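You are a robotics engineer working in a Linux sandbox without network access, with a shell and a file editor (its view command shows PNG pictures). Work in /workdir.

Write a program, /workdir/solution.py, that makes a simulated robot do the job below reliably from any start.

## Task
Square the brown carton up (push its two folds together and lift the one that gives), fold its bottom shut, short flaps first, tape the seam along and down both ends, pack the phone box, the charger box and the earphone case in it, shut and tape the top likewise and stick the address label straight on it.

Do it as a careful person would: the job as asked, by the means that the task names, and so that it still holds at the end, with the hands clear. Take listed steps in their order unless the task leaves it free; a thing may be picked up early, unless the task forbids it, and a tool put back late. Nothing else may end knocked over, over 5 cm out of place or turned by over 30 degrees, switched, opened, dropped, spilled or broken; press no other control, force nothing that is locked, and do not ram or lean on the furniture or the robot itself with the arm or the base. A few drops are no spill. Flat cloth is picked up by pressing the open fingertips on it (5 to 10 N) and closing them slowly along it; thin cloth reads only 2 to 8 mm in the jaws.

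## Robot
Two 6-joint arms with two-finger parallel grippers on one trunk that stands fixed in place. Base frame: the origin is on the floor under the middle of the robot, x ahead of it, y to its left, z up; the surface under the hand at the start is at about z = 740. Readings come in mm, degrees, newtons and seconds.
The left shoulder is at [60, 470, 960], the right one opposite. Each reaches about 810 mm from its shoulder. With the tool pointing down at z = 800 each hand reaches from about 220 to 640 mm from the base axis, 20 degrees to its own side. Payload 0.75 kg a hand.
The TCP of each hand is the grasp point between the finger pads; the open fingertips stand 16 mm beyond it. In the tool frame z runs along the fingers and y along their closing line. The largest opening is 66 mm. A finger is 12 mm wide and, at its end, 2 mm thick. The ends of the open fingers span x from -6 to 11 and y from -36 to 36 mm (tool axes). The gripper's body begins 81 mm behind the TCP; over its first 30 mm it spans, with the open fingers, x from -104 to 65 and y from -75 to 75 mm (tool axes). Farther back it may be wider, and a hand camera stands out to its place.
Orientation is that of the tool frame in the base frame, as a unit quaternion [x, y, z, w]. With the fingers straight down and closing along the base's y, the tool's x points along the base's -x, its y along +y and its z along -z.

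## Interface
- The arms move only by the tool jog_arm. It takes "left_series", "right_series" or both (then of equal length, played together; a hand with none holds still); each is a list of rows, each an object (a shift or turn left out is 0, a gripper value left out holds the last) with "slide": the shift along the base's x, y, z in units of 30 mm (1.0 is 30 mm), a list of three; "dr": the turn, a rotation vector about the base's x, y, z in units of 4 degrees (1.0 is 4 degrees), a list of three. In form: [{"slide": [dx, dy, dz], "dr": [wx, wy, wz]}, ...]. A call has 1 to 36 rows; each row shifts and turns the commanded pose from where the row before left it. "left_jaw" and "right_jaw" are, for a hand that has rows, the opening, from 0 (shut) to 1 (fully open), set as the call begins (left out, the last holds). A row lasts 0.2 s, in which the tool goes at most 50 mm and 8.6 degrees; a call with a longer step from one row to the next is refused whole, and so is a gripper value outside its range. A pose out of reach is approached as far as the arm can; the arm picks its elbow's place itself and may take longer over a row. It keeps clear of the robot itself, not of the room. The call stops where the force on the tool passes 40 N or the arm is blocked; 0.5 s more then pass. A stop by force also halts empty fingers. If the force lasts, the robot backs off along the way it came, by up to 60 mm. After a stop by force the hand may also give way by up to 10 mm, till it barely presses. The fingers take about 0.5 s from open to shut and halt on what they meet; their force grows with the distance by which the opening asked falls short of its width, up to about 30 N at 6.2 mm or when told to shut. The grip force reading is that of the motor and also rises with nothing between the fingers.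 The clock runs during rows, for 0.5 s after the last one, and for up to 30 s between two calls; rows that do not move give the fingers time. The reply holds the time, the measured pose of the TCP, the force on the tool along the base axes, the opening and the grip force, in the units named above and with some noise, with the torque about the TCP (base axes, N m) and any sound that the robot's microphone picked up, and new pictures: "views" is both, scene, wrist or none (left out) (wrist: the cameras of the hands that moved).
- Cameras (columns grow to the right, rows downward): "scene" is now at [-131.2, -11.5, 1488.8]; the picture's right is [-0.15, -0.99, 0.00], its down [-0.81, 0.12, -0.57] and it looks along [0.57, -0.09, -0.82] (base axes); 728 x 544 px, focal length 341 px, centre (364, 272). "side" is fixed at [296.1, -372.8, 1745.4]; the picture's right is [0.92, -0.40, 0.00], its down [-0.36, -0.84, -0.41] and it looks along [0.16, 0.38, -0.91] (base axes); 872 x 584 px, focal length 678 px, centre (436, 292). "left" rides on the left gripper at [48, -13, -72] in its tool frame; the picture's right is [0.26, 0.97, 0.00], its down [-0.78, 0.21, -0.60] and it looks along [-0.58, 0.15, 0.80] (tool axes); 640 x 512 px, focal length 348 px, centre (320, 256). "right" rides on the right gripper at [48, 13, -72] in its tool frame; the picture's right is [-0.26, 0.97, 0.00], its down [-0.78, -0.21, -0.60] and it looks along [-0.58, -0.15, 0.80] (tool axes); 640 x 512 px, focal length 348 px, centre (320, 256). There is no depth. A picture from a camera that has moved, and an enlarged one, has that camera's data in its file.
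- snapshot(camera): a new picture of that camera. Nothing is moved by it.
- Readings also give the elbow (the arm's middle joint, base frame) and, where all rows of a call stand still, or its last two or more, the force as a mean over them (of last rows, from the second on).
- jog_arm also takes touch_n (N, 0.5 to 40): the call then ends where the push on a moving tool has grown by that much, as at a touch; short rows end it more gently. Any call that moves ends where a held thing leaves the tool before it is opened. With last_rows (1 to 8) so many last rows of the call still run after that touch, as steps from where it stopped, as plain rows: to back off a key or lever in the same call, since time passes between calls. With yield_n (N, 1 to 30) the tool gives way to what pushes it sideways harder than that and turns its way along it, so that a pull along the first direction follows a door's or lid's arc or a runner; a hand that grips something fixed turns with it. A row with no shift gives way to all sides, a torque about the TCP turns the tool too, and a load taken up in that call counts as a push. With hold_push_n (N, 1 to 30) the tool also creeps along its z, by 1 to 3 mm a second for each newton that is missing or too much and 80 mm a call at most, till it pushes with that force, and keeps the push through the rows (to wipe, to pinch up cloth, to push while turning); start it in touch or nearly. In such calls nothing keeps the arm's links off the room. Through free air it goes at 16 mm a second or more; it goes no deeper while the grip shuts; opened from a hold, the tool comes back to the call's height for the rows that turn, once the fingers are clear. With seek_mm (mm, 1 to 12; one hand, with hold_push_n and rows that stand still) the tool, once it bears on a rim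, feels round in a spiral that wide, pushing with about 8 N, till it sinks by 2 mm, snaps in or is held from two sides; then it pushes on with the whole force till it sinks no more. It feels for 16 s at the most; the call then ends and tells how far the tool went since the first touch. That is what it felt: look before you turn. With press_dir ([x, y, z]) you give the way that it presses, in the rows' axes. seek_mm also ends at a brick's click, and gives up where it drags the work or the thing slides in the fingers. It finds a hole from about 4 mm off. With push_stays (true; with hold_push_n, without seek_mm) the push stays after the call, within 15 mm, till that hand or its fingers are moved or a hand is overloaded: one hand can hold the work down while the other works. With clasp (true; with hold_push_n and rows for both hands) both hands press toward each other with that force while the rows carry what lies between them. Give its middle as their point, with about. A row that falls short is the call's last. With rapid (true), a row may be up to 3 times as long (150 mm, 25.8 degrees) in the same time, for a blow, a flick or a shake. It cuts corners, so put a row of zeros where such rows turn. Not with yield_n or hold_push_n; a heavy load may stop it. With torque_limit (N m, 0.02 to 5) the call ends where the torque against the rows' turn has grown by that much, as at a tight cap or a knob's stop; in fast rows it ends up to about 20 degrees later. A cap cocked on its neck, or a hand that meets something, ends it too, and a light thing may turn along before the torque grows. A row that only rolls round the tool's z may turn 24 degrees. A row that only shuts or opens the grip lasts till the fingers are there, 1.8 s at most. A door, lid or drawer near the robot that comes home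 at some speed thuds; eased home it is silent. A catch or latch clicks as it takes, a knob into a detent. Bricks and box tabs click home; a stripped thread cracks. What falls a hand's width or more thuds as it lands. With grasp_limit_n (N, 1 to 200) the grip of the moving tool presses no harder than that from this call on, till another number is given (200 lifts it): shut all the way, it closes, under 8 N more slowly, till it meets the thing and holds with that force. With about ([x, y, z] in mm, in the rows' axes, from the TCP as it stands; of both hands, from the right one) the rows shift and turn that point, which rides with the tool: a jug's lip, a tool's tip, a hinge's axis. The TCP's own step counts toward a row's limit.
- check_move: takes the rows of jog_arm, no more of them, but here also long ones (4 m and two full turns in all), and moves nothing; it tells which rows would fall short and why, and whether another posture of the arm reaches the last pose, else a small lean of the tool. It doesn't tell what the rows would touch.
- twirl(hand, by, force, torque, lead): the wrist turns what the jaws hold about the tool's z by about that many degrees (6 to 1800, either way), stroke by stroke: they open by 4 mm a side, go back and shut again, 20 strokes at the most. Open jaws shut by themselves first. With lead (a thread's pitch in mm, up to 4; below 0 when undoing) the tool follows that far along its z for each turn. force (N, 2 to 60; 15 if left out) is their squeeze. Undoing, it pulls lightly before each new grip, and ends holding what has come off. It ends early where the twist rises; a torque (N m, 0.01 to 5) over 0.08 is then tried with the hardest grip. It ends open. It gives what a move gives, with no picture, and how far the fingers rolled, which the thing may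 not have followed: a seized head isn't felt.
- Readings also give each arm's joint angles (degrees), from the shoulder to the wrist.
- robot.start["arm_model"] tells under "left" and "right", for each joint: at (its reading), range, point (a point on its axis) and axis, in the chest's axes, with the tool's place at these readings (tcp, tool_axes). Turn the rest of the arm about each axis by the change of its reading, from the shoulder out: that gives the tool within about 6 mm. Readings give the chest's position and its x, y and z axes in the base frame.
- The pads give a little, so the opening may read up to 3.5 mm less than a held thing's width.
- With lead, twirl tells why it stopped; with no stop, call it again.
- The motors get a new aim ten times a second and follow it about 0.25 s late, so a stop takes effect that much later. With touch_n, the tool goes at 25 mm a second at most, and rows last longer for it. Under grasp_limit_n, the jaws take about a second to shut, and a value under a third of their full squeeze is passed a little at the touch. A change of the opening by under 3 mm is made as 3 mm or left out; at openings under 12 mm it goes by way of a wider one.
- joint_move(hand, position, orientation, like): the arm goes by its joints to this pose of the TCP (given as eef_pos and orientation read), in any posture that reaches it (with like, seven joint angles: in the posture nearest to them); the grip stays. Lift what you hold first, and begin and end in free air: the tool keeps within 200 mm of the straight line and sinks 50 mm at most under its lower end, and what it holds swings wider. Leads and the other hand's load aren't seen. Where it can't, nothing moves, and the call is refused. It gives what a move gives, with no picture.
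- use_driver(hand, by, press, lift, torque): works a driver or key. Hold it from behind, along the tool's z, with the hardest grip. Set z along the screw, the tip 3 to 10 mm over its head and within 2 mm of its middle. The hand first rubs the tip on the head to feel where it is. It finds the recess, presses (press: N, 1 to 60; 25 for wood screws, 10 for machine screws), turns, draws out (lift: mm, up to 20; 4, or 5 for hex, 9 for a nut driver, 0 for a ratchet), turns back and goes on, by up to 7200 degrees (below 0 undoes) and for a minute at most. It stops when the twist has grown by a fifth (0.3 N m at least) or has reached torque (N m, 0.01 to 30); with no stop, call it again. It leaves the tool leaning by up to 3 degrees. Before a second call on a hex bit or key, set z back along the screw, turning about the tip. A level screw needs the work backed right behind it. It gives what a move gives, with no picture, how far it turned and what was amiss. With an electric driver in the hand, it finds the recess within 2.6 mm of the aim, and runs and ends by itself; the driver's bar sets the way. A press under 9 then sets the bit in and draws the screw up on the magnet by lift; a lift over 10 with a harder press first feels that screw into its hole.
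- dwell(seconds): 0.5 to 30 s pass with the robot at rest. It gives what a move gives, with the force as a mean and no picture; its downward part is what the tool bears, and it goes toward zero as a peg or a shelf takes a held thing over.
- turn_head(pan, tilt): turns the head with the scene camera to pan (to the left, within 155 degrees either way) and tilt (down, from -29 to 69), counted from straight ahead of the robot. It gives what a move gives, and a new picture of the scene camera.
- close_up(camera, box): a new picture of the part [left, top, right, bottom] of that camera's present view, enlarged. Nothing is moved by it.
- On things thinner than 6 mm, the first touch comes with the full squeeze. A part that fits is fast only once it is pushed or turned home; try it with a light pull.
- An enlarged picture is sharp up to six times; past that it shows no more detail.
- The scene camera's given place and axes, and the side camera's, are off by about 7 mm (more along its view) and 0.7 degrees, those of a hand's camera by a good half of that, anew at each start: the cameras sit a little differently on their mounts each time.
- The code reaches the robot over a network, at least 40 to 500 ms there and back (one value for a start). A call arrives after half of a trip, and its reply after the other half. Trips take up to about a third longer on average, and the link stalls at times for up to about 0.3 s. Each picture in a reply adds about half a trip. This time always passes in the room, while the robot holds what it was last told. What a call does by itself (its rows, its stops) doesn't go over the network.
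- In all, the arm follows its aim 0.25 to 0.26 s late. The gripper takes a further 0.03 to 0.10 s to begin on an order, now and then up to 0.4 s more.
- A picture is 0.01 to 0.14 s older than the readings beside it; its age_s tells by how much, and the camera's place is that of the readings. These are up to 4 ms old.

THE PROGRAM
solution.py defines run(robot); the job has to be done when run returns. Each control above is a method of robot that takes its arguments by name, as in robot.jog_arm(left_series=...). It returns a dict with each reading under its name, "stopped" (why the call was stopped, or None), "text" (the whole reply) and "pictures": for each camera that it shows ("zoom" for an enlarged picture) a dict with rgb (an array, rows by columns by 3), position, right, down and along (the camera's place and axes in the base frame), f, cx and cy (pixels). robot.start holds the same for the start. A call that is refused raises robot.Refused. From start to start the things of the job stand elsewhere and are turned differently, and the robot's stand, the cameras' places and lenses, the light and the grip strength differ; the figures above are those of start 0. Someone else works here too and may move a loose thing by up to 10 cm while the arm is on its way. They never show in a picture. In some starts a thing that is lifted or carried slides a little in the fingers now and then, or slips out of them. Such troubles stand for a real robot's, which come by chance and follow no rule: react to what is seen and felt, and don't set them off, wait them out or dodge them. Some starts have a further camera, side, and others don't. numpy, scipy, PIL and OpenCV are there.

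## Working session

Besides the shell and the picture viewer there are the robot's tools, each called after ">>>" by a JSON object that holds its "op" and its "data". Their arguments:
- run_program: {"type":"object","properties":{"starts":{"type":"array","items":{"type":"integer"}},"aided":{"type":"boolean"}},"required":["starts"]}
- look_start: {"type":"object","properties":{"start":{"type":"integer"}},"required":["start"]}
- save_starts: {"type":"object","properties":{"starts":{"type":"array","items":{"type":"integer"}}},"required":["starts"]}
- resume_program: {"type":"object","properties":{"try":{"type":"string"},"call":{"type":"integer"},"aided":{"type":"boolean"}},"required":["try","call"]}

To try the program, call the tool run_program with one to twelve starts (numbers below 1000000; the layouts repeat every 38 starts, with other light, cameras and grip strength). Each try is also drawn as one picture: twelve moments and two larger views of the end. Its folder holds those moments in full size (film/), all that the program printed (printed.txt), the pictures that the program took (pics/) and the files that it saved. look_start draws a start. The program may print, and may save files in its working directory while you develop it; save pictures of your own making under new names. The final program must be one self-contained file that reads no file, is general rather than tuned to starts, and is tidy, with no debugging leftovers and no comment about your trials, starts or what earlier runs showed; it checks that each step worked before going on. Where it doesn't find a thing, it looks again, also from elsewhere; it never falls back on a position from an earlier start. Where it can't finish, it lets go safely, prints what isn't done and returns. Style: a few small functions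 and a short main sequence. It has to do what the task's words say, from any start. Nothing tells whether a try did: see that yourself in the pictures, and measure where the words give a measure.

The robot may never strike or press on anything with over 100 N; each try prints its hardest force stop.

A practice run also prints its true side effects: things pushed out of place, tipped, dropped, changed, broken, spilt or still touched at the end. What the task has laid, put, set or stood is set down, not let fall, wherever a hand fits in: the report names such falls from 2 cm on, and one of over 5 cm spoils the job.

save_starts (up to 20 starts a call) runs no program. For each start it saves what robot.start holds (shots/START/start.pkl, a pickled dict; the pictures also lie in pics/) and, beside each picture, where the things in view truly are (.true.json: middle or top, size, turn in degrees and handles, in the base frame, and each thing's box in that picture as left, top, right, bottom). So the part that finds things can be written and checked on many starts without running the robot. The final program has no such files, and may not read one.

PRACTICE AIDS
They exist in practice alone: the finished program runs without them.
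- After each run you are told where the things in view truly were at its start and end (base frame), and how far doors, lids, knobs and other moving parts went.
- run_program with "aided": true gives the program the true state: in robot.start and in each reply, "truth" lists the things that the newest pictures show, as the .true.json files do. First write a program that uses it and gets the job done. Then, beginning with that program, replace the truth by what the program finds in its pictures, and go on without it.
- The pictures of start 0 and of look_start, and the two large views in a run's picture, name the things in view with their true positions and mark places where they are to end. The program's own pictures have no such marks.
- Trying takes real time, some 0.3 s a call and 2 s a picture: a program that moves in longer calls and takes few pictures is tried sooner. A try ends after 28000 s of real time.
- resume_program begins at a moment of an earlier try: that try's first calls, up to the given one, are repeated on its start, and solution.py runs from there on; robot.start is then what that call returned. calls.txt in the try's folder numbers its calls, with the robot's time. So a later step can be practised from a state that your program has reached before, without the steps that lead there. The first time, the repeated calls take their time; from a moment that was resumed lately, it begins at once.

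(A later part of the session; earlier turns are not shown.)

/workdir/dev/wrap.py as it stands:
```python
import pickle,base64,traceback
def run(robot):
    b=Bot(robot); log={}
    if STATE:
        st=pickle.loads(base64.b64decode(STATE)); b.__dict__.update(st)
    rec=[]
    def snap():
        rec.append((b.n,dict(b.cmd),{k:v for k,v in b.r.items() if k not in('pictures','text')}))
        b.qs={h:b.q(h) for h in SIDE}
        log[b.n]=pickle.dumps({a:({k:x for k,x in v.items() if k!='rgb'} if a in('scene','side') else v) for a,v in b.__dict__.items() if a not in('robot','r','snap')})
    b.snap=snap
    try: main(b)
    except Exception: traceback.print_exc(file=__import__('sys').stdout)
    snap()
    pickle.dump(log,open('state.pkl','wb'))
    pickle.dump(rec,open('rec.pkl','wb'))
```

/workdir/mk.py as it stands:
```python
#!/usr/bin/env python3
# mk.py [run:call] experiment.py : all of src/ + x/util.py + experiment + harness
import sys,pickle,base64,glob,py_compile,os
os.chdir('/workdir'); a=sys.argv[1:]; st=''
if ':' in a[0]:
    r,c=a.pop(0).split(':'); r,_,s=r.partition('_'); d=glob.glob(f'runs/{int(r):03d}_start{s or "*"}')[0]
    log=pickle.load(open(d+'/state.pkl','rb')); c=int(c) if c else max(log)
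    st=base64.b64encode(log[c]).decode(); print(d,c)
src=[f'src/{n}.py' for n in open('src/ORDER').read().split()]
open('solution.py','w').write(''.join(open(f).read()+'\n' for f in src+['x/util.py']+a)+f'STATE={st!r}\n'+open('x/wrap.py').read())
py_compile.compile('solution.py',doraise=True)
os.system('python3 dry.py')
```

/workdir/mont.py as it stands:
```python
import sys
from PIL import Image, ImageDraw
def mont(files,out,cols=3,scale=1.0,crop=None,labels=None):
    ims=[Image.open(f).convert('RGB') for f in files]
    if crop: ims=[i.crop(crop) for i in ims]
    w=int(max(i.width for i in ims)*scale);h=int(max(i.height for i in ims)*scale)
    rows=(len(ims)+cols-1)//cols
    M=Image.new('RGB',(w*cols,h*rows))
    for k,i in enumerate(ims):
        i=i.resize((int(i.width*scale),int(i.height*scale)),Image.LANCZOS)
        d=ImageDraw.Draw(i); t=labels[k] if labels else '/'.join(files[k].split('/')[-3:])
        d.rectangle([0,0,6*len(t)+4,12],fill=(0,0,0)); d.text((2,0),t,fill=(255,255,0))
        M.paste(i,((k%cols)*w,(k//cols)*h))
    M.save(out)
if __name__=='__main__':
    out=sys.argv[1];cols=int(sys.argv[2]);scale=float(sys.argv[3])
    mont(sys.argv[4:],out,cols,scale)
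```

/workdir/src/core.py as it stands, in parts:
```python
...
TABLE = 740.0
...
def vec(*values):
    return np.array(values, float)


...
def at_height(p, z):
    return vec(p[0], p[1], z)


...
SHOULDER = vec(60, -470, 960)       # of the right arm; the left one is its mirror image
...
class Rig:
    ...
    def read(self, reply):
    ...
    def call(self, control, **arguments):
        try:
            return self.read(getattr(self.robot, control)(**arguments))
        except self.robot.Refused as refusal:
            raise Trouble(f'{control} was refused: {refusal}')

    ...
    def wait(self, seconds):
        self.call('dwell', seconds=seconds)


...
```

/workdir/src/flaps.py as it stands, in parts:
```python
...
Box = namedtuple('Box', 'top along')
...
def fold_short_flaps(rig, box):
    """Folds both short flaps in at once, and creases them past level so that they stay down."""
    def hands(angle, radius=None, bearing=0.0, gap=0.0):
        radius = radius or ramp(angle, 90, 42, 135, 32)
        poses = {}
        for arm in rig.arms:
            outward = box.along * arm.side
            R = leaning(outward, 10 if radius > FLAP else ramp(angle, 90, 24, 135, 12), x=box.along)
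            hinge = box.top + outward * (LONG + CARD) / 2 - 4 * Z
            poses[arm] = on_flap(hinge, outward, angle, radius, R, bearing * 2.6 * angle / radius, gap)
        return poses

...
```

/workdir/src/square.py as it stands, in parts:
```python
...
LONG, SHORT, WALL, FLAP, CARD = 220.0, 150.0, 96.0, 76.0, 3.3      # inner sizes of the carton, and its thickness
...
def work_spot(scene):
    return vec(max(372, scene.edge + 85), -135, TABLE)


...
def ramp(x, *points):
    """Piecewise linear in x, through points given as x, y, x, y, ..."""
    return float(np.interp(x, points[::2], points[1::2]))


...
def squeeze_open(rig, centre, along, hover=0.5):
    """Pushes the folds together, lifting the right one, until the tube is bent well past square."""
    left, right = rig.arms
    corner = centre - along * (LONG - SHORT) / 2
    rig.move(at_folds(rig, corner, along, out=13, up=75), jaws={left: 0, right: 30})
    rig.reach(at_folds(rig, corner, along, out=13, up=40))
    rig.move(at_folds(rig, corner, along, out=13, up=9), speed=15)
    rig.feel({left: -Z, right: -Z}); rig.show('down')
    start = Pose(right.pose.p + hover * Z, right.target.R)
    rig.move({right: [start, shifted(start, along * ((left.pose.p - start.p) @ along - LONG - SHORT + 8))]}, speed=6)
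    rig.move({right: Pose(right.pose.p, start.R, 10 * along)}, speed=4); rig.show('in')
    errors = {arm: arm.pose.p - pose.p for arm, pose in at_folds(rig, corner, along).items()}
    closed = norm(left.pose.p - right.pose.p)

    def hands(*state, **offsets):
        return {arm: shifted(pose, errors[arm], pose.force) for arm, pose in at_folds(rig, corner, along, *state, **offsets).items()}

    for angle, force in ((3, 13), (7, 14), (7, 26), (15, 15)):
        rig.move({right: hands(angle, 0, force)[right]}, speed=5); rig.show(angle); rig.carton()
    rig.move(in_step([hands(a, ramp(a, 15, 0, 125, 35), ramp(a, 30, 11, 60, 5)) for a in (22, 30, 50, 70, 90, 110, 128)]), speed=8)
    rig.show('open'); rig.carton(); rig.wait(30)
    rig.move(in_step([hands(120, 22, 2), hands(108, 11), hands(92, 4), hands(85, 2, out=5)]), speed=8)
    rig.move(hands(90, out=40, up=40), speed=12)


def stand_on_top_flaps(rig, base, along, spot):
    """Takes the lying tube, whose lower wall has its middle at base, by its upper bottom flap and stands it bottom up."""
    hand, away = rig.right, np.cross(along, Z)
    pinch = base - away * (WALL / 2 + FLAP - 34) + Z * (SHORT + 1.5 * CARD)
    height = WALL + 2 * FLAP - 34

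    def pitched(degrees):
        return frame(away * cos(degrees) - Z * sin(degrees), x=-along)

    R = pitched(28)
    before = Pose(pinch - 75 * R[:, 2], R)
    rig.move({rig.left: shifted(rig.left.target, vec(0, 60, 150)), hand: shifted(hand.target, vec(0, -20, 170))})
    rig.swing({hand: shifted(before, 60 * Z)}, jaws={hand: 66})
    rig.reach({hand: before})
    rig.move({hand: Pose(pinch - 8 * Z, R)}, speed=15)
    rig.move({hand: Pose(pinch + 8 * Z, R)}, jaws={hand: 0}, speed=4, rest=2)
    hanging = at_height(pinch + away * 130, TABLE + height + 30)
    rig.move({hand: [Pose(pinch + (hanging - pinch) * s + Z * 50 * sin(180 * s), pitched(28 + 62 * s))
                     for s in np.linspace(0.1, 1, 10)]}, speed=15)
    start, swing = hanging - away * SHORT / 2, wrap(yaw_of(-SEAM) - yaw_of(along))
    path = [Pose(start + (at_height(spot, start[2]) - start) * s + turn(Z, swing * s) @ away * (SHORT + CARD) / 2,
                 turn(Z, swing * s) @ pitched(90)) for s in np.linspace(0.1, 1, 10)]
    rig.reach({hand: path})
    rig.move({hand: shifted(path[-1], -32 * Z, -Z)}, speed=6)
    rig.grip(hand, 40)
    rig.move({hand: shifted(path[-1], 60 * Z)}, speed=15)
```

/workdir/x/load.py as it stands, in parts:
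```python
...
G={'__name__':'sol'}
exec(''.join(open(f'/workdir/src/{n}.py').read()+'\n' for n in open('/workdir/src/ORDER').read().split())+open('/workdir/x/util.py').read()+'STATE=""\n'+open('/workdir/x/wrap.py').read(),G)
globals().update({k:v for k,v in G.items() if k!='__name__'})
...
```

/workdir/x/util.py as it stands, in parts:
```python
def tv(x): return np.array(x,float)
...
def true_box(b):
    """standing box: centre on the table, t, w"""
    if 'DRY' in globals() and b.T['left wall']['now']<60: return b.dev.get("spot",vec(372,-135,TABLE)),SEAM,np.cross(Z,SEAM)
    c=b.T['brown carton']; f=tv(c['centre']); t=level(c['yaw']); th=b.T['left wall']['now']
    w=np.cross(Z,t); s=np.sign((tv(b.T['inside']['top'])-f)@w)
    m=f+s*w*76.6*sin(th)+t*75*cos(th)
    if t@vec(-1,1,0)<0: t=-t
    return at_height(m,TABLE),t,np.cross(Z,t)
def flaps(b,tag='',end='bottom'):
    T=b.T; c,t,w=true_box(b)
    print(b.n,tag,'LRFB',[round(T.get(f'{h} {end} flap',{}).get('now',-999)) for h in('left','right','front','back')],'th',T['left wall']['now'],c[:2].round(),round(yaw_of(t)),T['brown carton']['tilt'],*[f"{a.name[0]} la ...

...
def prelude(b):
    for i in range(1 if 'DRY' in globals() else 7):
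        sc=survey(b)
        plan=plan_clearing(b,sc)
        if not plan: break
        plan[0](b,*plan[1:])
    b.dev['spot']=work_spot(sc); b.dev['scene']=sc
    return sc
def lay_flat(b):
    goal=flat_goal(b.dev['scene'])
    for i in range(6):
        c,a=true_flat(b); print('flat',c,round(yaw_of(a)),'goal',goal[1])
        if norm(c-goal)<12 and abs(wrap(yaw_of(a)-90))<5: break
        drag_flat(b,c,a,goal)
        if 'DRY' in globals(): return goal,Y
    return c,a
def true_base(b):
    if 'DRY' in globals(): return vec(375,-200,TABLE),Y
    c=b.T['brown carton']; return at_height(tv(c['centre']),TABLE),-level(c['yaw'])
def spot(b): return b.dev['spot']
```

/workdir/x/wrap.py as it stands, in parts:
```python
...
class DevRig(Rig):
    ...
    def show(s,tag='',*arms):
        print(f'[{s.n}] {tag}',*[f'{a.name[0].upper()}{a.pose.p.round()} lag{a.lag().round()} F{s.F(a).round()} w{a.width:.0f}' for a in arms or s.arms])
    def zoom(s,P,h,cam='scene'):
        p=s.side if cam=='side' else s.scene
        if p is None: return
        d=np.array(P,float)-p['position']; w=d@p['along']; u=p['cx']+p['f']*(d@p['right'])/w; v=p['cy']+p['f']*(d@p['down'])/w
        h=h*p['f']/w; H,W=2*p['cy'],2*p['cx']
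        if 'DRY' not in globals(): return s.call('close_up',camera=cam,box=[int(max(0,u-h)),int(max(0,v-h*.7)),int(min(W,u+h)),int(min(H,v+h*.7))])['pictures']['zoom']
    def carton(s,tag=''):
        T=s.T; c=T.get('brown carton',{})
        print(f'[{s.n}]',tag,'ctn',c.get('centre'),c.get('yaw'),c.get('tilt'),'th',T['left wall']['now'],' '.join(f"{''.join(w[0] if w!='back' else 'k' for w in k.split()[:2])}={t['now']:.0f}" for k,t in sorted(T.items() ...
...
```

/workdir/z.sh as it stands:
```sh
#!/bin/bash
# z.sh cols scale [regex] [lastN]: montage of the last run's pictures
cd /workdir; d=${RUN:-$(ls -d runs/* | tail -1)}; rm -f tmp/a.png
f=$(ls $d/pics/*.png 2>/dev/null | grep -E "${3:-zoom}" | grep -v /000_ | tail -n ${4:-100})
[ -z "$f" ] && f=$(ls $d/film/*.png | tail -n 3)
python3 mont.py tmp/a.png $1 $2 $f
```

>>> {"op": "run_program", "data": {"starts": [25,19,0], "aided": true}}

```text
start 25: the program ran to its end; ended at 156 s after 57 calls; force stops 0; side effects: none; picture: runs/074_start25/film.png
truly, at the start (base frame, mm): brown carton middle [430.0, -145.0, 742.0], turned -90.0 degrees; phone box middle [320.0, 80.0, 757.0], turned -88.0 degrees; brown carton inside top [388.0, -145.0, 818.0], turned -90.0 degrees; charger box middle [396.0, 152.0, 757.0], turned 4.0 degrees; earphone case middle [604.0, -40.0, 752.0], turned -114.0 degrees; address label middle [585.0, 80.0, 815.0], turned -90.0 degrees; brown carton back wall middle [430.0, -295.0, 751.0], turned to 178.0 degrees (shut 90.0, open 0.0); brown carton back top flap middle [516.0, -295.0, 751.0], turned to 0.0 degrees (shut 90.0, open 0.0); brown carton back bottom flap middle [344.0, -295.0, 751.0], turned to 0.0 degrees (shut 90.0, open 0.0); brown carton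 front top flap middle [516.0, -145.0, 742.0], turned to 0.0 degrees (shut 90.0, open 0.0); brown carton left wall middle [430.0, -110.0, 748.0], turned to 2.0 degrees (shut 90.0, open 0.0); brown carton left top flap middle [512.0, -110.0, 748.0], turned to 0.0 degrees (shut 90.0, open 0.0); brown carton front bottom flap middle [344.0, -145.0, 742.0], turned to 0.0 degrees (shut 90.0, open 0.0); brown carton left bottom flap middle [348.0, -110.0, 748.0], turned to 0.0 degrees (shut 90.0, open 0.0); blue tape gun middle [464.0, -543.0, 769.0], turned 5.0 degrees; yellow test lead middle [325.0, 336.0, 743.0]
truly, at the end (base frame, mm): brown carton middle [429.0, -89.0, 864.0], turned 141.0 degrees; phone box middle [316.0, 118.0, 757.0], turned -91.0 degrees; brown carton inside top [380.0, -148.0, 906.0], turned 141.0 degrees; charger box middle [396.0, 152.0, 757.0], turned 4.0 degrees; earphone case middle [604.0, -40.0, 752.0], turned -114.0 degrees; address label middle [585.0, 80.0, 815.0], turned -90.0 degrees; brown carton back bottom flap middle [327.0, -208.0, 950.0], turned to -5.1 degrees (shut 90.0, open 0.0); brown carton right bottom flap middle [293.0, -76.0, 946.0], turned to 0.0 degrees (shut 90.0, open 0.0); brown carton left bottom flap middle [465.0, -218.0, 946.0], turned to 0.4 degrees (shut 90.0, open 0.0); brown carton front bottom flap middle [428.0, -89.0, 950.0], turned to 0.3 degrees (shut 90.0, open 0.0); brown carton back wall middle [329.0, -206.0, 864.0], turned to 90.9 degrees (shut 90.0, open 0.0); brown carton right wall middle [292.0, -76.0, 864.0], turned to 89.1 degrees (shut 90.0, open 0.0); brown carton left wall middle [465.0, -218.0, 864.0], turned to 89.1 degrees (shut 90.0, open 0.0); brown carton front top flap middle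 [428.0, -89.0, 778.0], turned to 1.6 degrees (shut 90.0, open 0.0); brown carton right top flap middle [293.0, -76.0, 782.0], turned to -0.0 degrees (shut 90.0, open 0.0); label feeder middle [611.0, 80.0, 777.0], turned -90.0 degrees
truly, parts that move: brown carton back wall turns from 90 (shut) to 0 (open) degrees: 178 at the start, 45 to 178 on the way, 90.9 at the end; brown carton back top flap turns from 90 (shut) to 0 (open) degrees: 0 at the start, 0 to 0 on the way, 0 at the end; brown carton back bottom flap turns from 90 (shut) to 0 (open) degrees: 0 at the start, -19.8 to 0 on the way, -5.1 at the end; brown carton front top flap turns from 90 (shut) to 0 (open) degrees: 0 at the start, 0 to 1.8 on the way, 1.6 at the end; brown carton left wall turns from 90 (shut) to 0 (open) degrees: 2 at the start, 2 to 135 on the way, 89.1 at the end; brown carton left top flap turns from 90 (shut) to 0 (open) degrees: 0 at the start, 0 to 0 on the way, 0 at the end; brown carton front bottom flap turns from 90 (shut) to 0 (open) degrees: 0 at the start, 0 to 0.3 on the way, 0.3 at the end; brown carton left bottom flap turns from 90 (shut) to 0 (open) degrees: 0 at the start, 0 to 0.4 on the way, 0.4 at the end
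[6] at good L[323.  81. 745.] lag[-3. -1.  2.] F[ 1. -2.  3.] w66
[8] lifted L[321.  81. 824.] lag[-1. -1.  3.] F[ 2. -1. -7.] w57
[13] put L[317. 119. 745.] lag[-2.  1.  0.] F[-2.  3.  4.] w57
flat [ 430. -220.  740.] 90 goal -190.0
flat [ 381.7 -192.   740. ] 89 goal -190.0
[34] down L[388.   1. 742.] lag[ -4.   5. -11.] F[-10.  13.  14.] w0 R[ 384. -395.  742.] lag[-5. -0. -5.] F[-10.  -4.  24.] w31
[36] in L[391.   1. 743.] lag[ -8.   5. -12.] F[-8. 12. 12.] w0 R[ 391. -373.  743.] lag[-3.  0. -1.] F[-6. -9.  4.] w30
[37] 3 L[391.   1. 743.] lag[ -8.   5. -12.] F[-8. 10. 13.] w0 R[ 393. -372.  750.] lag[-2. -1.  1.] F[ -1. -10.  -7.] w30
[37]  ctn [387.0, -109.0, 742.0] -89.0 0 th 3.9 
[38] 7 L[391.   1. 743.] lag[ -8.   5. -12.] F[-7. 10. 13.] w0 R[ 395. -371.  761.] lag[-3. -1.  1.] F[  6. -11.  -6.] w30
[38]  ctn [387.0, -109.0, 742.0] -89.0 0 th 8.1 
[39] 7 L[392.   2. 743.] lag[ -8.   4. -12.] F[-8. 13. 15.] w0 R[ 393. -369.  763.] lag[-2. -3. -1.] F[  6. -21.  -4.] w30
[39]  ctn [388.0, -108.0, 742.0] -89.0 0 th 8.8 
[40] 15 L[395.   4. 743.] lag[-11.   2. -12.] F[-4. 10. 11.] w0 R[ 392. -363.  783.] lag[-1. -5. -1.] F[  6. -11.  -5.] w30
[40]  ctn [390.0, -106.0, 742.0] -89.0 0 th 16.7 
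[41] open L[388. -47. 880.] lag[  2.   8. -11.] F[ 1.  1. -6.] w0 R[ 392. -212.  895.] lag[ 1. -4. -2.] F[-7. -5.  2.] w30
[41]  ctn [388.0, -137.0, 811.0] -87.0 37 th 133.4 
[44] squared ctn [389.0, -146.0, 742.0] -89.0 0 th 92.5 
57 S1 LRFB [0, -999, 0, -5] th 89.1 [ 380. -148.] 141 90 l lag[ 10.   0. -12.] F2 r lag[ 5.  4. -3.] F5

start 19: the program ran to its end; ended at 132 s after 53 calls; force stops 0; side effects: post carton back bottom is still touched; picture: runs/074_start19/film.png
truly, at the start (base frame, mm): brown carton middle [470.0, -66.0, 742.0], turned -89.0 degrees; phone box middle [420.0, 130.0, 757.0], turned -88.0 degrees; brown carton inside top [428.0, -67.0, 818.0], turned -89.0 degrees; charger box middle [480.0, 246.0, 757.0], turned 89.0 degrees; earphone case middle [592.0, 250.0, 752.0], turned 88.0 degrees; address label middle [685.0, 130.0, 815.0], turned -90.0 degrees; brown carton left bottom flap middle [387.0, -33.0, 748.0], turned to 0.0 degrees (shut 90.0, open 0.0); brown carton front bottom flap middle [384.0, -68.0, 742.0], turned to 0.0 degrees (shut 90.0, open 0.0); brown carton back bottom flap middle [387.0, -218.0, 751.0], turned to 0.0 degrees (shut 90.0, open 0.0); brown carton left wall middle [469.0, -31.0, 748.0], turned to 2.0 degrees (shut 90.0, open 0.0); brown carton back wall middle [473.0, -216.0, 751.0], turned to 178.0 degrees (shut 90.0, open 0.0); yellow test lead middle [425.0, 387.0, 743.0]; brown carton left top flap middle [551.0, -29.0, 748.0], turned to 0.0 degrees (shut 90.0, open 0.0); brown carton front top flap middle [556.0, -64.0, 742.0], turned to 0.0 degrees (shut 90.0, open 0.0); brown carton back top flap middle [559.0, -214.0, 751.0], turned to 0.0 degrees (shut 90.0, open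 0.0); white test lead middle [530.0, 389.0, 742.0]
truly, at the end (base frame, mm): brown carton middle [413.0, -82.0, 754.0], turned -93.0 degrees; phone box middle [422.0, 126.0, 757.0], turned 0.0 degrees; brown carton inside top [377.0, -84.0, 834.0], turned -93.0 degrees; charger box middle [480.0, 246.0, 757.0], turned 89.0 degrees; earphone case middle [592.0, 250.0, 752.0], turned 88.0 degrees; address label middle [685.0, 130.0, 815.0], turned -90.0 degrees; brown carton back bottom flap middle [340.0, -101.0, 923.0], turned to -15.9 degrees (shut 90.0, open 0.0); brown carton back wall middle [424.0, -104.0, 905.0], turned to 95.3 degrees (shut 90.0, open 0.0); brown carton right bottom flap middle [330.0, -200.0, 830.0], turned to -0.0 degrees (shut 90.0, open 0.0); brown carton left bottom flap middle [342.0, 22.0, 843.0], turned to 1.0 degrees (shut 90.0, open 0.0); brown carton left wall middle [424.0, 19.0, 836.0], turned to 84.7 degrees (shut 90.0, open 0.0); brown carton front bottom flap middle [327.0, -77.0, 761.0], turned to -0.4 degrees (shut 90.0, open 0.0); brown carton right wall middle [412.0, -204.0, 823.0], turned to 84.7 degrees (shut 90.0, open 0.0); brown carton back top flap middle [510.0, -109.0, 898.0], turned to 0.2 degrees (shut 90.0, open 0.0); brown carton left top flap middle [506.0, 14.0, 829.0], turned to 0.0 degrees (shut 90.0, open 0.0); brown carton front top flap middle [499.0, -86.0, 749.0], turned to 3.0 degrees (shut 90.0, open 0.0)
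truly, parts that move: brown carton left bottom flap turns from 90 (shut) to 0 (open) degrees: 0 at the start, 0 to 2.1 on the way, 1 at the end; brown carton front bottom flap turns from 90 (shut) to 0 (open) degrees: 0 at the start, -1.8 to 0 on the way, -0.4 at the end; brown carton back bottom flap turns from 90 (shut) to 0 (open) degrees: 0 at the start, -15.9 to 0.1 on the way, -15.9 at the end; brown carton left wall turns from 90 (shut) to 0 (open) degrees: 2 at the start, 2 to 132.9 on the way, 84.7 at the end; brown carton back wall turns from 90 (shut) to 0 (open) degrees: 178 at the start, 47.1 to 178 on the way, 95.3 at the end; brown carton left top flap turns from 90 (shut) to 0 (open) degrees: 0 at the start, 0 to 0 on the way, 0 at the end; brown carton front top flap turns from 90 (shut) to 0 (open) degrees: 0 at the start, 0 to 3 on the way, 3 at the end; brown carton back top flap turns from 90 (shut) to 0 (open) degrees: 0 at the start, 0 to 0.5 on the way, 0.2 at the end
. 133. 748.] lag[ 1. -3. -0.] F[ 2. -2.  3.] w66
[10] lifted L[421. 131. 826.] lag[-1. -1.  2.] F[ 0. -0. -8.] w58
[15] put L[425. 129. 750.] lag[ 0.  1. -4.] F[-3.  2. 10.] w58
flat [ 471.5 -141.   740. ] 91 goal -178.01089906748086
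flat [ 410.3 -175.   740. ] 91 goal -178.01089906748086
[36] down L[406.  24. 734.] lag[ 2. -1. -3.] F[-10.  10.  11.] w0 R[ 416. -378.  742.] lag[-4.  0. -8.] F[-14.  -4.  23.] w28
[38] in L[412.  26. 734.] lag[-3. -3. -3.] F[-6.  9. 10.] w0 R[ 423. -353.  747.] lag[-1. -3. -4.] F[-8. -8.  3.] w30
[39] 3 L[413.  27. 734.] lag[-5. -4. -3.] F[-5. 10. 10.] w0 R[ 424. -350.  758.] lag[-1. -2. -3.] F[  0. -11.  -6.] w30
[39]  ctn [420.0, -82.0, 746.0] -90.0 2 th 2.0 
[40] 7 L[414.  28. 734.] lag[-6. -5. -3.] F[-5. 10. 11.] w0 R[ 424. -348.  768.] lag[-1. -4. -3.] F[  4. -11.  -6.] w30
[40]  ctn [422.0, -81.0, 749.0] -90.0 4 th 2.0 
[41] 7 L[418.  31. 734.] lag[-10.  -8.  -3.] F[-6. 12. 14.] w0 R[ 422. -342.  770.] lag[  1. -10.  -5.] F[  7. -18.  -2.] w30
[41]  ctn [426.0, -78.0, 742.0] -89.0 0 th 12.6 
[42] 15 L[419.  33. 734.] lag[-11. -10.  -3.] F[-4. 11. 11.] w0 R[ 420. -336.  788.] lag[  3. -12.  -3.] F[ 8. -8. -4.] w30
[42]  ctn [427.0, -76.0, 742.0] -90.0 0 th 18.5 
[43] open L[405. -19. 862.] lag[ 7.  5. -2.] F[ 0.  2. -8.] w0 R[ 419. -188.  902.] lag[ 3. -8. -6.] F[-8. -6.  1.] w30
[43]  ctn [411.0, -108.0, 812.0] -92.0 33 th 130.1 
[46] squared ctn [419.0, -89.0, 742.0] -89.0 0 th 87.5 
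Traceback (most recent call last):
  File "solution.py", line 677, in main
    stand_on_top_flaps(b,*true_base(b),spot(b)); flaps(b,'S1')
    ~~~~~~~~~~~~~~~~~~^^^^^^^^^^^^^^^^^^^^^^^^^
  File "solution.py", line 438, in stand_on_top_flaps
    rig.move({hand: [Pose(pinch + (hanging - pinch) * s + Z * 50 * sin(180 * s), pitched(28 + 62 * s))
    ~~~~~~~~^^^^^^^^^^^^^^^^^^^^^^^^^^^^^^^^^^^^^^^^^^^^^^^^^^^^^^^^^^^^^^^^^^^^^^^^^^^^^^^^^^^^^^^^^^
  File "solution.py", line 248, in move
    track.append((arm.nearest(pose, track[-1][0], within=50), pose.force))
                  ~~~~~~~~~~~^^^^^^^^^^^^^^^^^^^^^^^^^^^^^^^
  File "solution.py", line 159, in nearest
    raise Trouble(f'the {self.name} hand cannot reach {np.round(pose.p)}')
<run_path>.Trouble: the right hand cannot reach [459. -88. 984.]
[53] end L[410. 124. 929.] lag[ 1.  2. -5.] F[ 2. -2. -5.] w0 R[330. -91. 909.] lag[-1.  0. -6.] F[ 1.  0. -6.] w3

start 0: the program ran to its end; ended at 110 s after 45 calls; force stops 0; side effects: none; picture: runs/074_start0/film.png
truly, at the start (base frame, mm): phone box middle [328.0, 123.0, 757.0], turned -90.0 degrees; brown carton inside top [450.0, -99.0, 818.0], turned -128.0 degrees; charger box middle [413.0, 190.0, 757.0], turned -1.0 degrees; earphone case middle [442.0, 81.0, 752.0], turned -47.0 degrees; address label middle [587.0, 176.0, 815.0], turned -54.0 degrees; brown carton back bottom flap middle [323.0, -190.0, 751.0], turned to 0.0 degrees (shut 90.0, open 0.0); brown carton back wall middle [391.0, -243.0, 751.0], turned to 178.0 degrees (shut 90.0, open 0.0); brown carton front bottom flap middle [415.0, -72.0, 742.0], turned to 0.0 degrees (shut 90.0, open 0.0); brown carton left bottom flap middle [440.0, -47.0, 748.0], turned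 to 0.0 degrees (shut 90.0, open 0.0); brown carton left wall middle [505.0, -98.0, 748.0], turned to 2.0 degrees (shut 90.0, open 0.0); brown carton back top flap middle [459.0, -296.0, 751.0], turned to 0.0 degrees (shut 90.0, open 0.0); brown carton front top flap middle [551.0, -178.0, 742.0], turned to 0.0 degrees (shut 90.0, open 0.0); brown carton left top flap middle [570.0, -148.0, 748.0], turned to 0.0 degrees (shut 90.0, open 0.0); yellow test lead middle [325.0, 386.0, 743.0]; label feeder middle [608.0, 192.0, 777.0], turned -54.0 degrees; white test lead middle [430.0, 389.0, 742.0]
truly, at the end (base frame, mm): brown carton middle [374.0, -66.0, 742.0], turned -89.0 degrees; phone box middle [310.0, 120.0, 757.0], turned -91.0 degrees; brown carton inside top [332.0, -67.0, 818.0], turned -89.0 degrees; charger box middle [413.0, 190.0, 757.0], turned -1.0 degrees; earphone case middle [442.0, 83.0, 752.0], turned -48.0 degrees; address label middle [587.0, 176.0, 815.0], turned -54.0 degrees; brown carton left wall middle [372.0, 35.0, 818.0], turned to 81.8 degrees (shut 90.0, open 0.0); brown carton left bottom flap middle [290.0, 33.0, 818.0], turned to 0.4 degrees (shut 90.0, open 0.0); brown carton left top flap middle [454.0, 37.0, 818.0], turned to 0.0 degrees (shut 90.0, open 0.0); brown carton right wall middle [378.0, -189.0, 818.0], turned to 81.8 degrees (shut 90.0, open 0.0); brown carton back wall middle [375.0, -87.0, 894.0], turned to 98.2 degrees (shut 90.0, open 0.0); brown carton right top flap middle [460.0, -187.0, 817.0], turned to 0.0 degrees (shut 90.0, open 0.0); brown carton right bottom flap middle [295.0, -191.0, 817.0], turned to 0.0 degrees (shut 90.0, open 0.0); brown carton back top flap middle [461.0, -85.0, 894.0],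 turned to 0.0 degrees (shut 90.0, open 0.0); brown carton back bottom flap middle [289.0, -90.0, 894.0], turned to 0.0 degrees (shut 90.0, open 0.0); brown carton front bottom flap middle [288.0, -68.0, 742.0], turned to 0.7 degrees (shut 90.0, open 0.0)
truly, parts that move: brown carton back bottom flap turns from 90 (shut) to 0 (open) degrees: 0 at the start, 0 to 0 on the way, 0 at the end; brown carton back wall turns from 90 (shut) to 0 (open) degrees: 178 at the start, 47 to 178 on the way, 98.2 at the end; brown carton front bottom flap turns from 90 (shut) to 0 (open) degrees: 0 at the start, -0.1 to 0.7 on the way, 0.7 at the end; brown carton left bottom flap turns from 90 (shut) to 0 (open) degrees: 0 at the start, 0 to 0.5 on the way, 0.4 at the end; brown carton left wall turns from 90 (shut) to 0 (open) degrees: 2 at the start, 2 to 133 on the way, 81.8 at the end; brown carton back top flap turns from 90 (shut) to 0 (open) degrees: 0 at the start, 0 to 0 on the way, 0 at the end; brown carton front top flap turns from 90 (shut) to 0 (open) degrees: 0 at the start, 0 to 1 on the way, 1 at the end; brown carton left top flap turns from 90 (shut) to 0 (open) degrees: 0 at the start, 0 to 0 on the way, 0 at the end
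[8] at good L[328. 122. 748.] lag[-0.  1. -1.] F[ 1. -2.  3.] w66
[10] lifted L[329. 122. 829.] lag[-1.  1. -2.] F[ 2. -1. -8.] w58
[14] put L[315. 119. 748.] lag[ 0.  1. -3.] F[-0.  2. 10.] w58
flat [ 437.3 -184.   740. ] 52 goal -156.1001066369921
flat [ 370.  -150.1  740. ] 92 goal -156.1001066369921
[35] down L[365.  47. 740.] lag[-3.  1. -6.] F[-6.  7. 11.] w0 R[ 381. -351.  739.] lag[-3. -2. -5.] F[-12.  -3.  23.] w28
[37] in L[370.  49. 740.] lag[-8. -1. -6.] F[-5.  9. 13.] w0 R[ 389. -328.  741.] lag[-3. -1. -1.] F[ -4. -11.   4.] w30
[38] 3 L[370.  49. 740.] lag[-8. -2. -6.] F[-6.  9. 12.] w0 R[ 392. -327.  749.] lag[-3. -1. -0.] F[  2. -12.  -5.] w30
[38]  ctn None None None th 5.6 
[39] 7 L[371.  50. 740.] lag[-9. -2. -6.] F[-4.  9. 11.] w0 R[ 393. -325.  760.] lag[-4. -2. -1.] F[  4. -11.  -6.] w30
[39]  ctn None None None th 9.6 
[40] 7 L[374.  51. 740.] lag[-12.  -3.  -6.] F[-7. 13. 15.] w0 R[ 392. -322.  762.] lag[-3. -5. -3.] F[  8. -20.  -3.] w30
[40]  ctn None None None th 10.6 
[41] 15 L[376.  53. 740.] lag[-14.  -5.  -6.] F[-4. 12. 14.] w0 R[ 386. -316.  781.] lag[ 2. -7. -1.] F[  5. -10.  -5.] w30
[41]  ctn None None None th 17.9 
[42] open L[365.   1. 873.] lag[ 6.  8. -7.] F[ 1.  0. -7.] w0 R[ 382. -167.  894.] lag[ 1. -3. -3.] F[-5. -6.  1.] w30
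[42]  ctn None None None th 130.2 
[45] squared ctn None None None th 81.8 
Traceback (most recent call last):
  File "solution.py", line 731, in run
    try: main(b)
         ~~~~^^^
  File "solution.py", line 677, in main
    stand_on_top_flaps(b,*true_base(b),spot(b)); flaps(b,'S1')
                          ~~~~~~~~~^^^
  File "solution.py", line 670, in true_base
    c=b.T['brown carton']; return at_height(tv(c['centre']),TABLE),-level(c['yaw'])
      ~~~^^^^^^^^^^^^^^^^
KeyError: 'brown carton'
[45] end L[369.  89. 782.] lag[-1. -0. -3.] F[ 6. -7. -7.] w0 R[ 384. -214.  933.] lag[ 1. -4. -1.] F[ 1.  1. -6.] w30
```

```bash
cd /workdir; python3 - <<'E'
import re
s=open('src/square.py').read()
s=s.replace("hanging = at_height(pinch + away * 130, TABLE + height + 30)","hanging = at_height(spot + 20 * X, TABLE + height + 30)")
s=s.replace("; rig.show('down')","").replace("; rig.show('in')","").replace("; rig.show(angle); rig.carton()","").replace("rig.show('open'); rig.carton(); rig.wait(30)","rig.wait(30)")
open('src/square.py','w').write(s)
s=open('x/util.py').read()
s=s.replace("    c=b.T['brown carton']; return at_height(tv(c['centre']),TABLE),-level","    b.call('snapshot',camera='scene'); c=b.T['brown carton']; return at_height(tv(c['centre']),TABLE),-level")
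open('x/util.py','w').write(s)
E
cat x/f1.py; cat dev/e19.py; cat dev/e18.py
```

```text
END='bottom'
def main(b):
    c,t,w=true_box(b); fold_short_flaps(b,Box(at_height(c,912),t)); b.zoom(c+170*Z,200)
def main(b):
    c,t,w=box(b); V=c
    def Q(h,a,o=0,r=58):
        s=SIDE[h]; n=-s*w
        R=frame((0.1,-1,-0.8),x=-Z) if s>0 else frame(-Z-n*1.1,x=-Z)
        return tipto(c+n*75+(Z*cosd(a)-n*sind(a))*r+(Z*sind(a)+n*cosd(a))*(6+o),R)
    b.move(left=((310,100,1030),None),right=((480,-260,1010),None))
    b.move(left=[Q('left',-10,50,100),Q('left',-10,20)],right=[Q('right',0,50,120),Q('right',0,20)],lj=0,rj=1)
    for a0 in(0,30,60):
        b.move(**{h:[Q(h,a) for a in range(a0,a0+31,5)] for h in SIDE},v=15); flaps(b,a0+30)
    b.move(**{h:Q(h,90,-10) for h in SIDE},v=15); flaps(b,'press'); b.zoom(V,250)
    b.call('dwell',seconds=30)
    b.move(**{h:[Q(h,a) for a in range(90,24,-15)] for h in SIDE},v=25); flaps(b,'rel')
    b.move(left=(b.cmd['left'][0]+(0,20,40),None),right=((380,-380,1020),None))
    if 'DRY' not in globals(): c,t,w=box(b)
    R=frame(-Z-t,x=-Z); P=c+t*75
    b.reach(left=tipto(P+Z*70,R),lj=1); b.zoom(V,250)
    for z in (30,10,0,-8): b.go('left',*tipto(P+Z*z,R),v=10); flaps(b,z)
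    b.zoom(V,250)
    g=b.T['blue tape gun']; u=rot(Z,g['yaw'])@X; v=np.cross(Z,u); a=30
    R=frame(-Z*cosd(a)+u*sind(a),y=v); P=A(g['handles'][0])+u*35-Z*3
    b.go('right',P-R[:,2]*120,R,jaw=1)
    b.reach(right=(P,R),v=15); b.by('right',(0,0,0),jaw=0,rest=5)
    G0=np.c_[u,v,Z]; grip_from_truth(b,G0)
    b.by('right',(0,0,60),v=8,rest=2); grip_from_truth(b); gshow(b,'lift')
    b.by('right',(0,30,150),v=15,rest=2); grip_from_truth(b)
    for al in (-10,20,45,65):
        for d in (-130,0,130): print(al,d,ik('right',*gun_pose(b,c+t*d,gun_frame(t,al))))
def main(b):
    c,t,w=box(b); c[2]=908; print(c,t)
    def Q(s,a,r=48,o=0):
        n=s*t; z=-n*sind(20)-Z*cosd(20); R=frame(z,x=t)
        return tipto(c+n*110+(Z*cosd(a)-n*sind(a))*r+(Z*sind(a)+n*cosd(a))*(6+o),R)
    P=lambda a,**k:{'left':Q(1,a,**k),'right':Q(-1,a,**k)}
    b.move(**{h:(p+Z*30+SIDE[h]*t*40,R) for h,(p,R) in P(45).items()},lj=0,rj=0)
    b.reach(**P(45,o=10)); flaps(b,'over')
    for a in (70,100,130,150,165):
        b.move(**both([P(a-15),P(a)]),v=8); flaps(b,a)
    b.zoom(c,250)
    b.call('dwell',seconds=30); flaps(b,'dwelt')
    b.move(**both([P(a) for a in (140,120,100,80,50)]),v=20); flaps(b,'rel')
    b.move(**{h:(p+Z*30+SIDE[h]*t*40,R) for h,(p,R) in P(45).items()}); flaps(b,'up'); b.zoom(c,250)
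```

```bash
cd /workdir; ./mk.py 74_25:57 x/f1.py
```

```text
dry left: [ 40.  18.  31. -15.  56.  24.] .. [73. 55. 90. 26. 96. 39.] right: [19.  6. 51.  1. 77. 60.] .. [ 46.  38.  83.  22. 101.  88.]
runs/074_start25 57
```

```bash
cd /workdir; python3 - <<'E'
s=open('src/square.py').read()
s=s.replace("""    return vec(max(372, scene.edge + 85), -135, TABLE)""","""    x = max(372, scene.edge + 85)
    return vec(x, -SHOULDER[1] - math.sqrt(655 ** 2 - (x - SHOULDER[0]) ** 2), TABLE)""")
open('src/square.py','w').write(s)
s=open('src/flaps.py').read()
s=s.replace("10 if radius > FLAP else ramp(angle, 90, 24, 135, 12)","ramp(angle, 90, 24, 135, 14)")
open('src/flaps.py','w').write(s)
E
cat > x/a2.py <<'E'
END='bottom'
def main(b):
    prelude(b)
    c,a=lay_flat(b)
    squeeze_open(b,c,a); b.carton('squared')
    stand_on_top_flaps(b,*true_base(b),spot(b)); b.call('snapshot',camera='scene'); flaps(b,'S1')
    c,t,w=true_box(b); fold_short_flaps(b,Box(at_height(c,912),t)); b.zoom(c+170*Z,200)
E
./mk.py x/a2.py
```

```text
dry left: [-13. -25.  63. -17.   8. -41.] .. [ 71.  48. 112.  85.  94.  48.] right: [ -13.  -25.   46.  -80.    7. -140.] .. [ 97.  36. 138.  57. 106.  93.]
```

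>>> {"op": "run_program", "data": {"starts": [25], "aided": true}}

```text
start 25: the program ran to its end; ended at 211 s after 75 calls; force stops 0; side effects: none; picture: runs/075_start25/film.png
truly, at the start (base frame, mm): brown carton middle [430.0, -145.0, 742.0], turned -90.0 degrees; phone box middle [320.0, 80.0, 757.0], turned -88.0 degrees; brown carton inside top [388.0, -145.0, 818.0], turned -90.0 degrees; charger box middle [396.0, 152.0, 757.0], turned 4.0 degrees; earphone case middle [604.0, -40.0, 752.0], turned -114.0 degrees; address label middle [585.0, 80.0, 815.0], turned -90.0 degrees; brown carton back wall middle [430.0, -295.0, 751.0], turned to 178.0 degrees (shut 90.0, open 0.0); brown carton back top flap middle [516.0, -295.0, 751.0], turned to 0.0 degrees (shut 90.0, open 0.0); brown carton back bottom flap middle [344.0, -295.0, 751.0], turned to 0.0 degrees (shut 90.0, open 0.0); brown carton front top flap middle [516.0, -145.0, 742.0], turned to 0.0 degrees (shut 90.0, open 0.0); brown carton left wall middle [430.0, -110.0, 748.0], turned to 2.0 degrees (shut 90.0, open 0.0); brown carton left top flap middle [512.0, -110.0, 748.0], turned to 0.0 degrees (shut 90.0, open 0.0); brown carton front bottom flap middle [344.0, -145.0, 742.0], turned to 0.0 degrees (shut 90.0, open 0.0); brown carton left bottom flap middle [348.0, -110.0, 748.0], turned to 0.0 degrees (shut 90.0, open 0.0); blue tape gun middle [464.0, -543.0, 769.0], turned 5.0 degrees; yellow test lead middle [325.0, 336.0, 743.0]
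truly, at the end (base frame, mm): brown carton middle [399.0, -47.0, 864.0], turned -163.0 degrees; phone box middle [314.0, 147.0, 757.0], turned -88.0 degrees; brown carton inside top [422.0, -121.0, 906.0], turned -163.0 degrees; charger box middle [396.0, 152.0, 757.0], turned 4.0 degrees; earphone case middle [604.0, -40.0, 752.0], turned -114.0 degrees; address label middle [585.0, 80.0, 815.0], turned -90.0 degrees; brown carton back bottom flap middle [382.0, -203.0, 950.0], turned to -5.6 degrees (shut 90.0, open 0.0); brown carton left bottom flap middle [496.0, -91.0, 946.0], turned to 1.1 degrees (shut 90.0, open 0.0); brown carton right bottom flap middle [284.0, -156.0, 946.0], turned to 1.4 degrees (shut 90.0, open 0.0); brown carton front bottom flap middle [399.0, -47.0, 950.0], turned to -0.3 degrees (shut 90.0, open 0.0); brown carton back wall middle [381.0, -200.0, 864.0], turned to 114.8 degrees (shut 90.0, open 0.0); brown carton left wall middle [497.0, -91.0, 864.0], turned to 65.2 degrees (shut 90.0, open 0.0); brown carton right wall middle [283.0, -156.0, 864.0], turned to 65.2 degrees (shut 90.0, open 0.0); brown carton left top flap middle [497.0, -91.0, 782.0], turned to -0.0 degrees (shut 90.0, open 0.0); brown carton back top flap middle [381.0, -200.0, 778.0], turned to -0.3 degrees (shut 90.0, open 0.0); brown carton right top flap middle [283.0, -156.0, 782.0], turned to -0.0 degrees (shut 90.0, open 0.0)
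truly, parts that move: brown carton back wall turns from 90 (shut) to 0 (open) degrees: 178 at the start, 45 to 178 on the way, 114.8 at the end; brown carton back top flap turns from 90 (shut) to 0 (open) degrees: 0 at the start, -2.2 to 1.8 on the way, -0.3 at the end; brown carton back bottom flap turns from 90 (shut) to 0 (open) degrees: 0 at the start, -19 to 0 on the way, -5.6 at the end; brown carton front top flap turns from 90 (shut) to 0 (open) degrees: 0 at the start, -3.4 to 2 on the way, -0.8 at the end; brown carton left wall turns from 90 (shut) to 0 (open) degrees: 2 at the start, 2 to 135 on the way, 65.2 at the end; brown carton left top flap turns from 90 (shut) to 0 (open) degrees: 0 at the start, 0 to 0 on the way, -0 at the end; brown carton front bottom flap turns from 90 (shut) to 0 (open) degrees: 0 at the start, -0.3 to 0.3 on the way, -0.3 at the end; brown carton left bottom flap turns from 90 (shut) to 0 (open) degrees: 0 at the start, 0 to 4.3 on the way, 1.1 at the end
[6] at good L[322.  80. 746.] lag[-2. -0.  1.] F[ 1. -2.  3.] w66
[8] lifted L[321.  81. 824.] lag[-1. -1.  3.] F[ 2. -1. -7.] w57
[13] put L[315. 148. 745.] lag[ 0.  2. -0.] F[-2.  5.  8.] w57
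flat [ 430. -220.  740.] 90 goal -190.0
flat [ 381.7 -192.   740. ] 89 goal -190.0
[43] squared ctn [383.0, -120.0, 742.0] -88.0 0 th 85.9 
58 S1 LRFB [0, 0, 0, -4] th 83.3 [ 373. -113.] 141 90 l lag[ 2.  0. -5.] F3 r lag[ 3. -1. -0.] F5
63 ready LRFB [0, 0, 0, -4] th 83.3 [ 373. -113.] 141 90 l lag[-0.  1. -1.] F6 r lag[ 0. -0. -2.] F5
65 20 LRFB [4, 3, 0, -4] th 64.9 [ 371. -115.] 170 90 l lag[-1. -1. -0.] F12 r lag[ 3. -1.  2.] F19
66 40 LRFB [3, 2, 0, -5] th 48.5 [ 361. -125.] -173 90 l lag[1. 0. 2.] F13 r lag[-0.  1.  4.] F17
67 65 LRFB [2, 2, 0, -5] th 40.4 [ 365. -116.] -162 90 l lag[-0.  2.  7.] F11 r lag[1. 0. 5.] F13
68 90 LRFB [2, 2, 0, -5] th 38.3 [ 365. -119.] -160 90 l lag[-2. -0. -1.] F15 r lag[ 0. -5.  9.] F3
69 115 LRFB [2, 4, 0, -5] th 43.0 [ 369. -121.] -160 90 l lag[ -0.  -5. -14.] F23 r lag[  2. -12.   9.] F9
70 135 LRFB [1, 4, 0, -5] th 46.7 [ 371. -121.] -162 90 l lag[  3.  -4. -20.] F27 r lag[  8. -22.   5.] F14
72 dwelt LRFB [1, 4, 0, -5] th 47.5 [ 371. -122.] -163 90 l lag[  2.  -4. -20.] F29 r lag[  9. -26.   5.] F5
74 free LRFB [1, 1, 0, -6] th 65.2 [ 389. -123.] -163 90 l lag[ 0. -3. -2.] F13 r lag[ 2. -2. -2.] F17
```

```bash
cd /workdir; ls runs/075_start25/film runs/075_start25/pics; tail -22 runs/075_start25/calls.txt | cut -c1-150; ./z.sh 2 0.9
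```

```text
runs/075_start25/film:
00_0s.png
01_12s.png
02_28s.png
03_35s.png
04_48s.png
05_66s.png
06_82s.png
07_119s.png
08_138s.png
09_154s.png
10_173s.png
11_211s.png

runs/075_start25/pics:
000_left.json
000_left.png
000_right.json
000_right.png
000_scene.json
000_scene.png
000_side.json
000_side.png
002_scene.json
002_scene.png
022_scene.json
022_scene.png
058_scene.json
058_scene.png
076_scene.json
076_scene.png
091_zoom.json
091_zoom.png
096_zoom.json
096_zoom.png
54 148.1 s jog_arm
55 150.2 s jog_arm
56 152.1 s jog_arm
57 154.3 s jog_arm
58 154.7 s snapshot
59 158.0 s jog_arm
60 159.5 s jog_arm
61 160.6 s jog_arm
62 161.7 s jog_arm
63 162.9 s jog_arm
64 164.6 s jog_arm
65 166.1 s jog_arm
66 167.8 s jog_arm
67 169.5 s jog_arm
68 171.1 s jog_arm
69 172.6 s jog_arm
70 173.9 s jog_arm
71 174.3 s close_up
72 205.4 s dwell
73 208.3 s jog_arm
74 210.0 s jog_arm
75 210.4 s close_up
```

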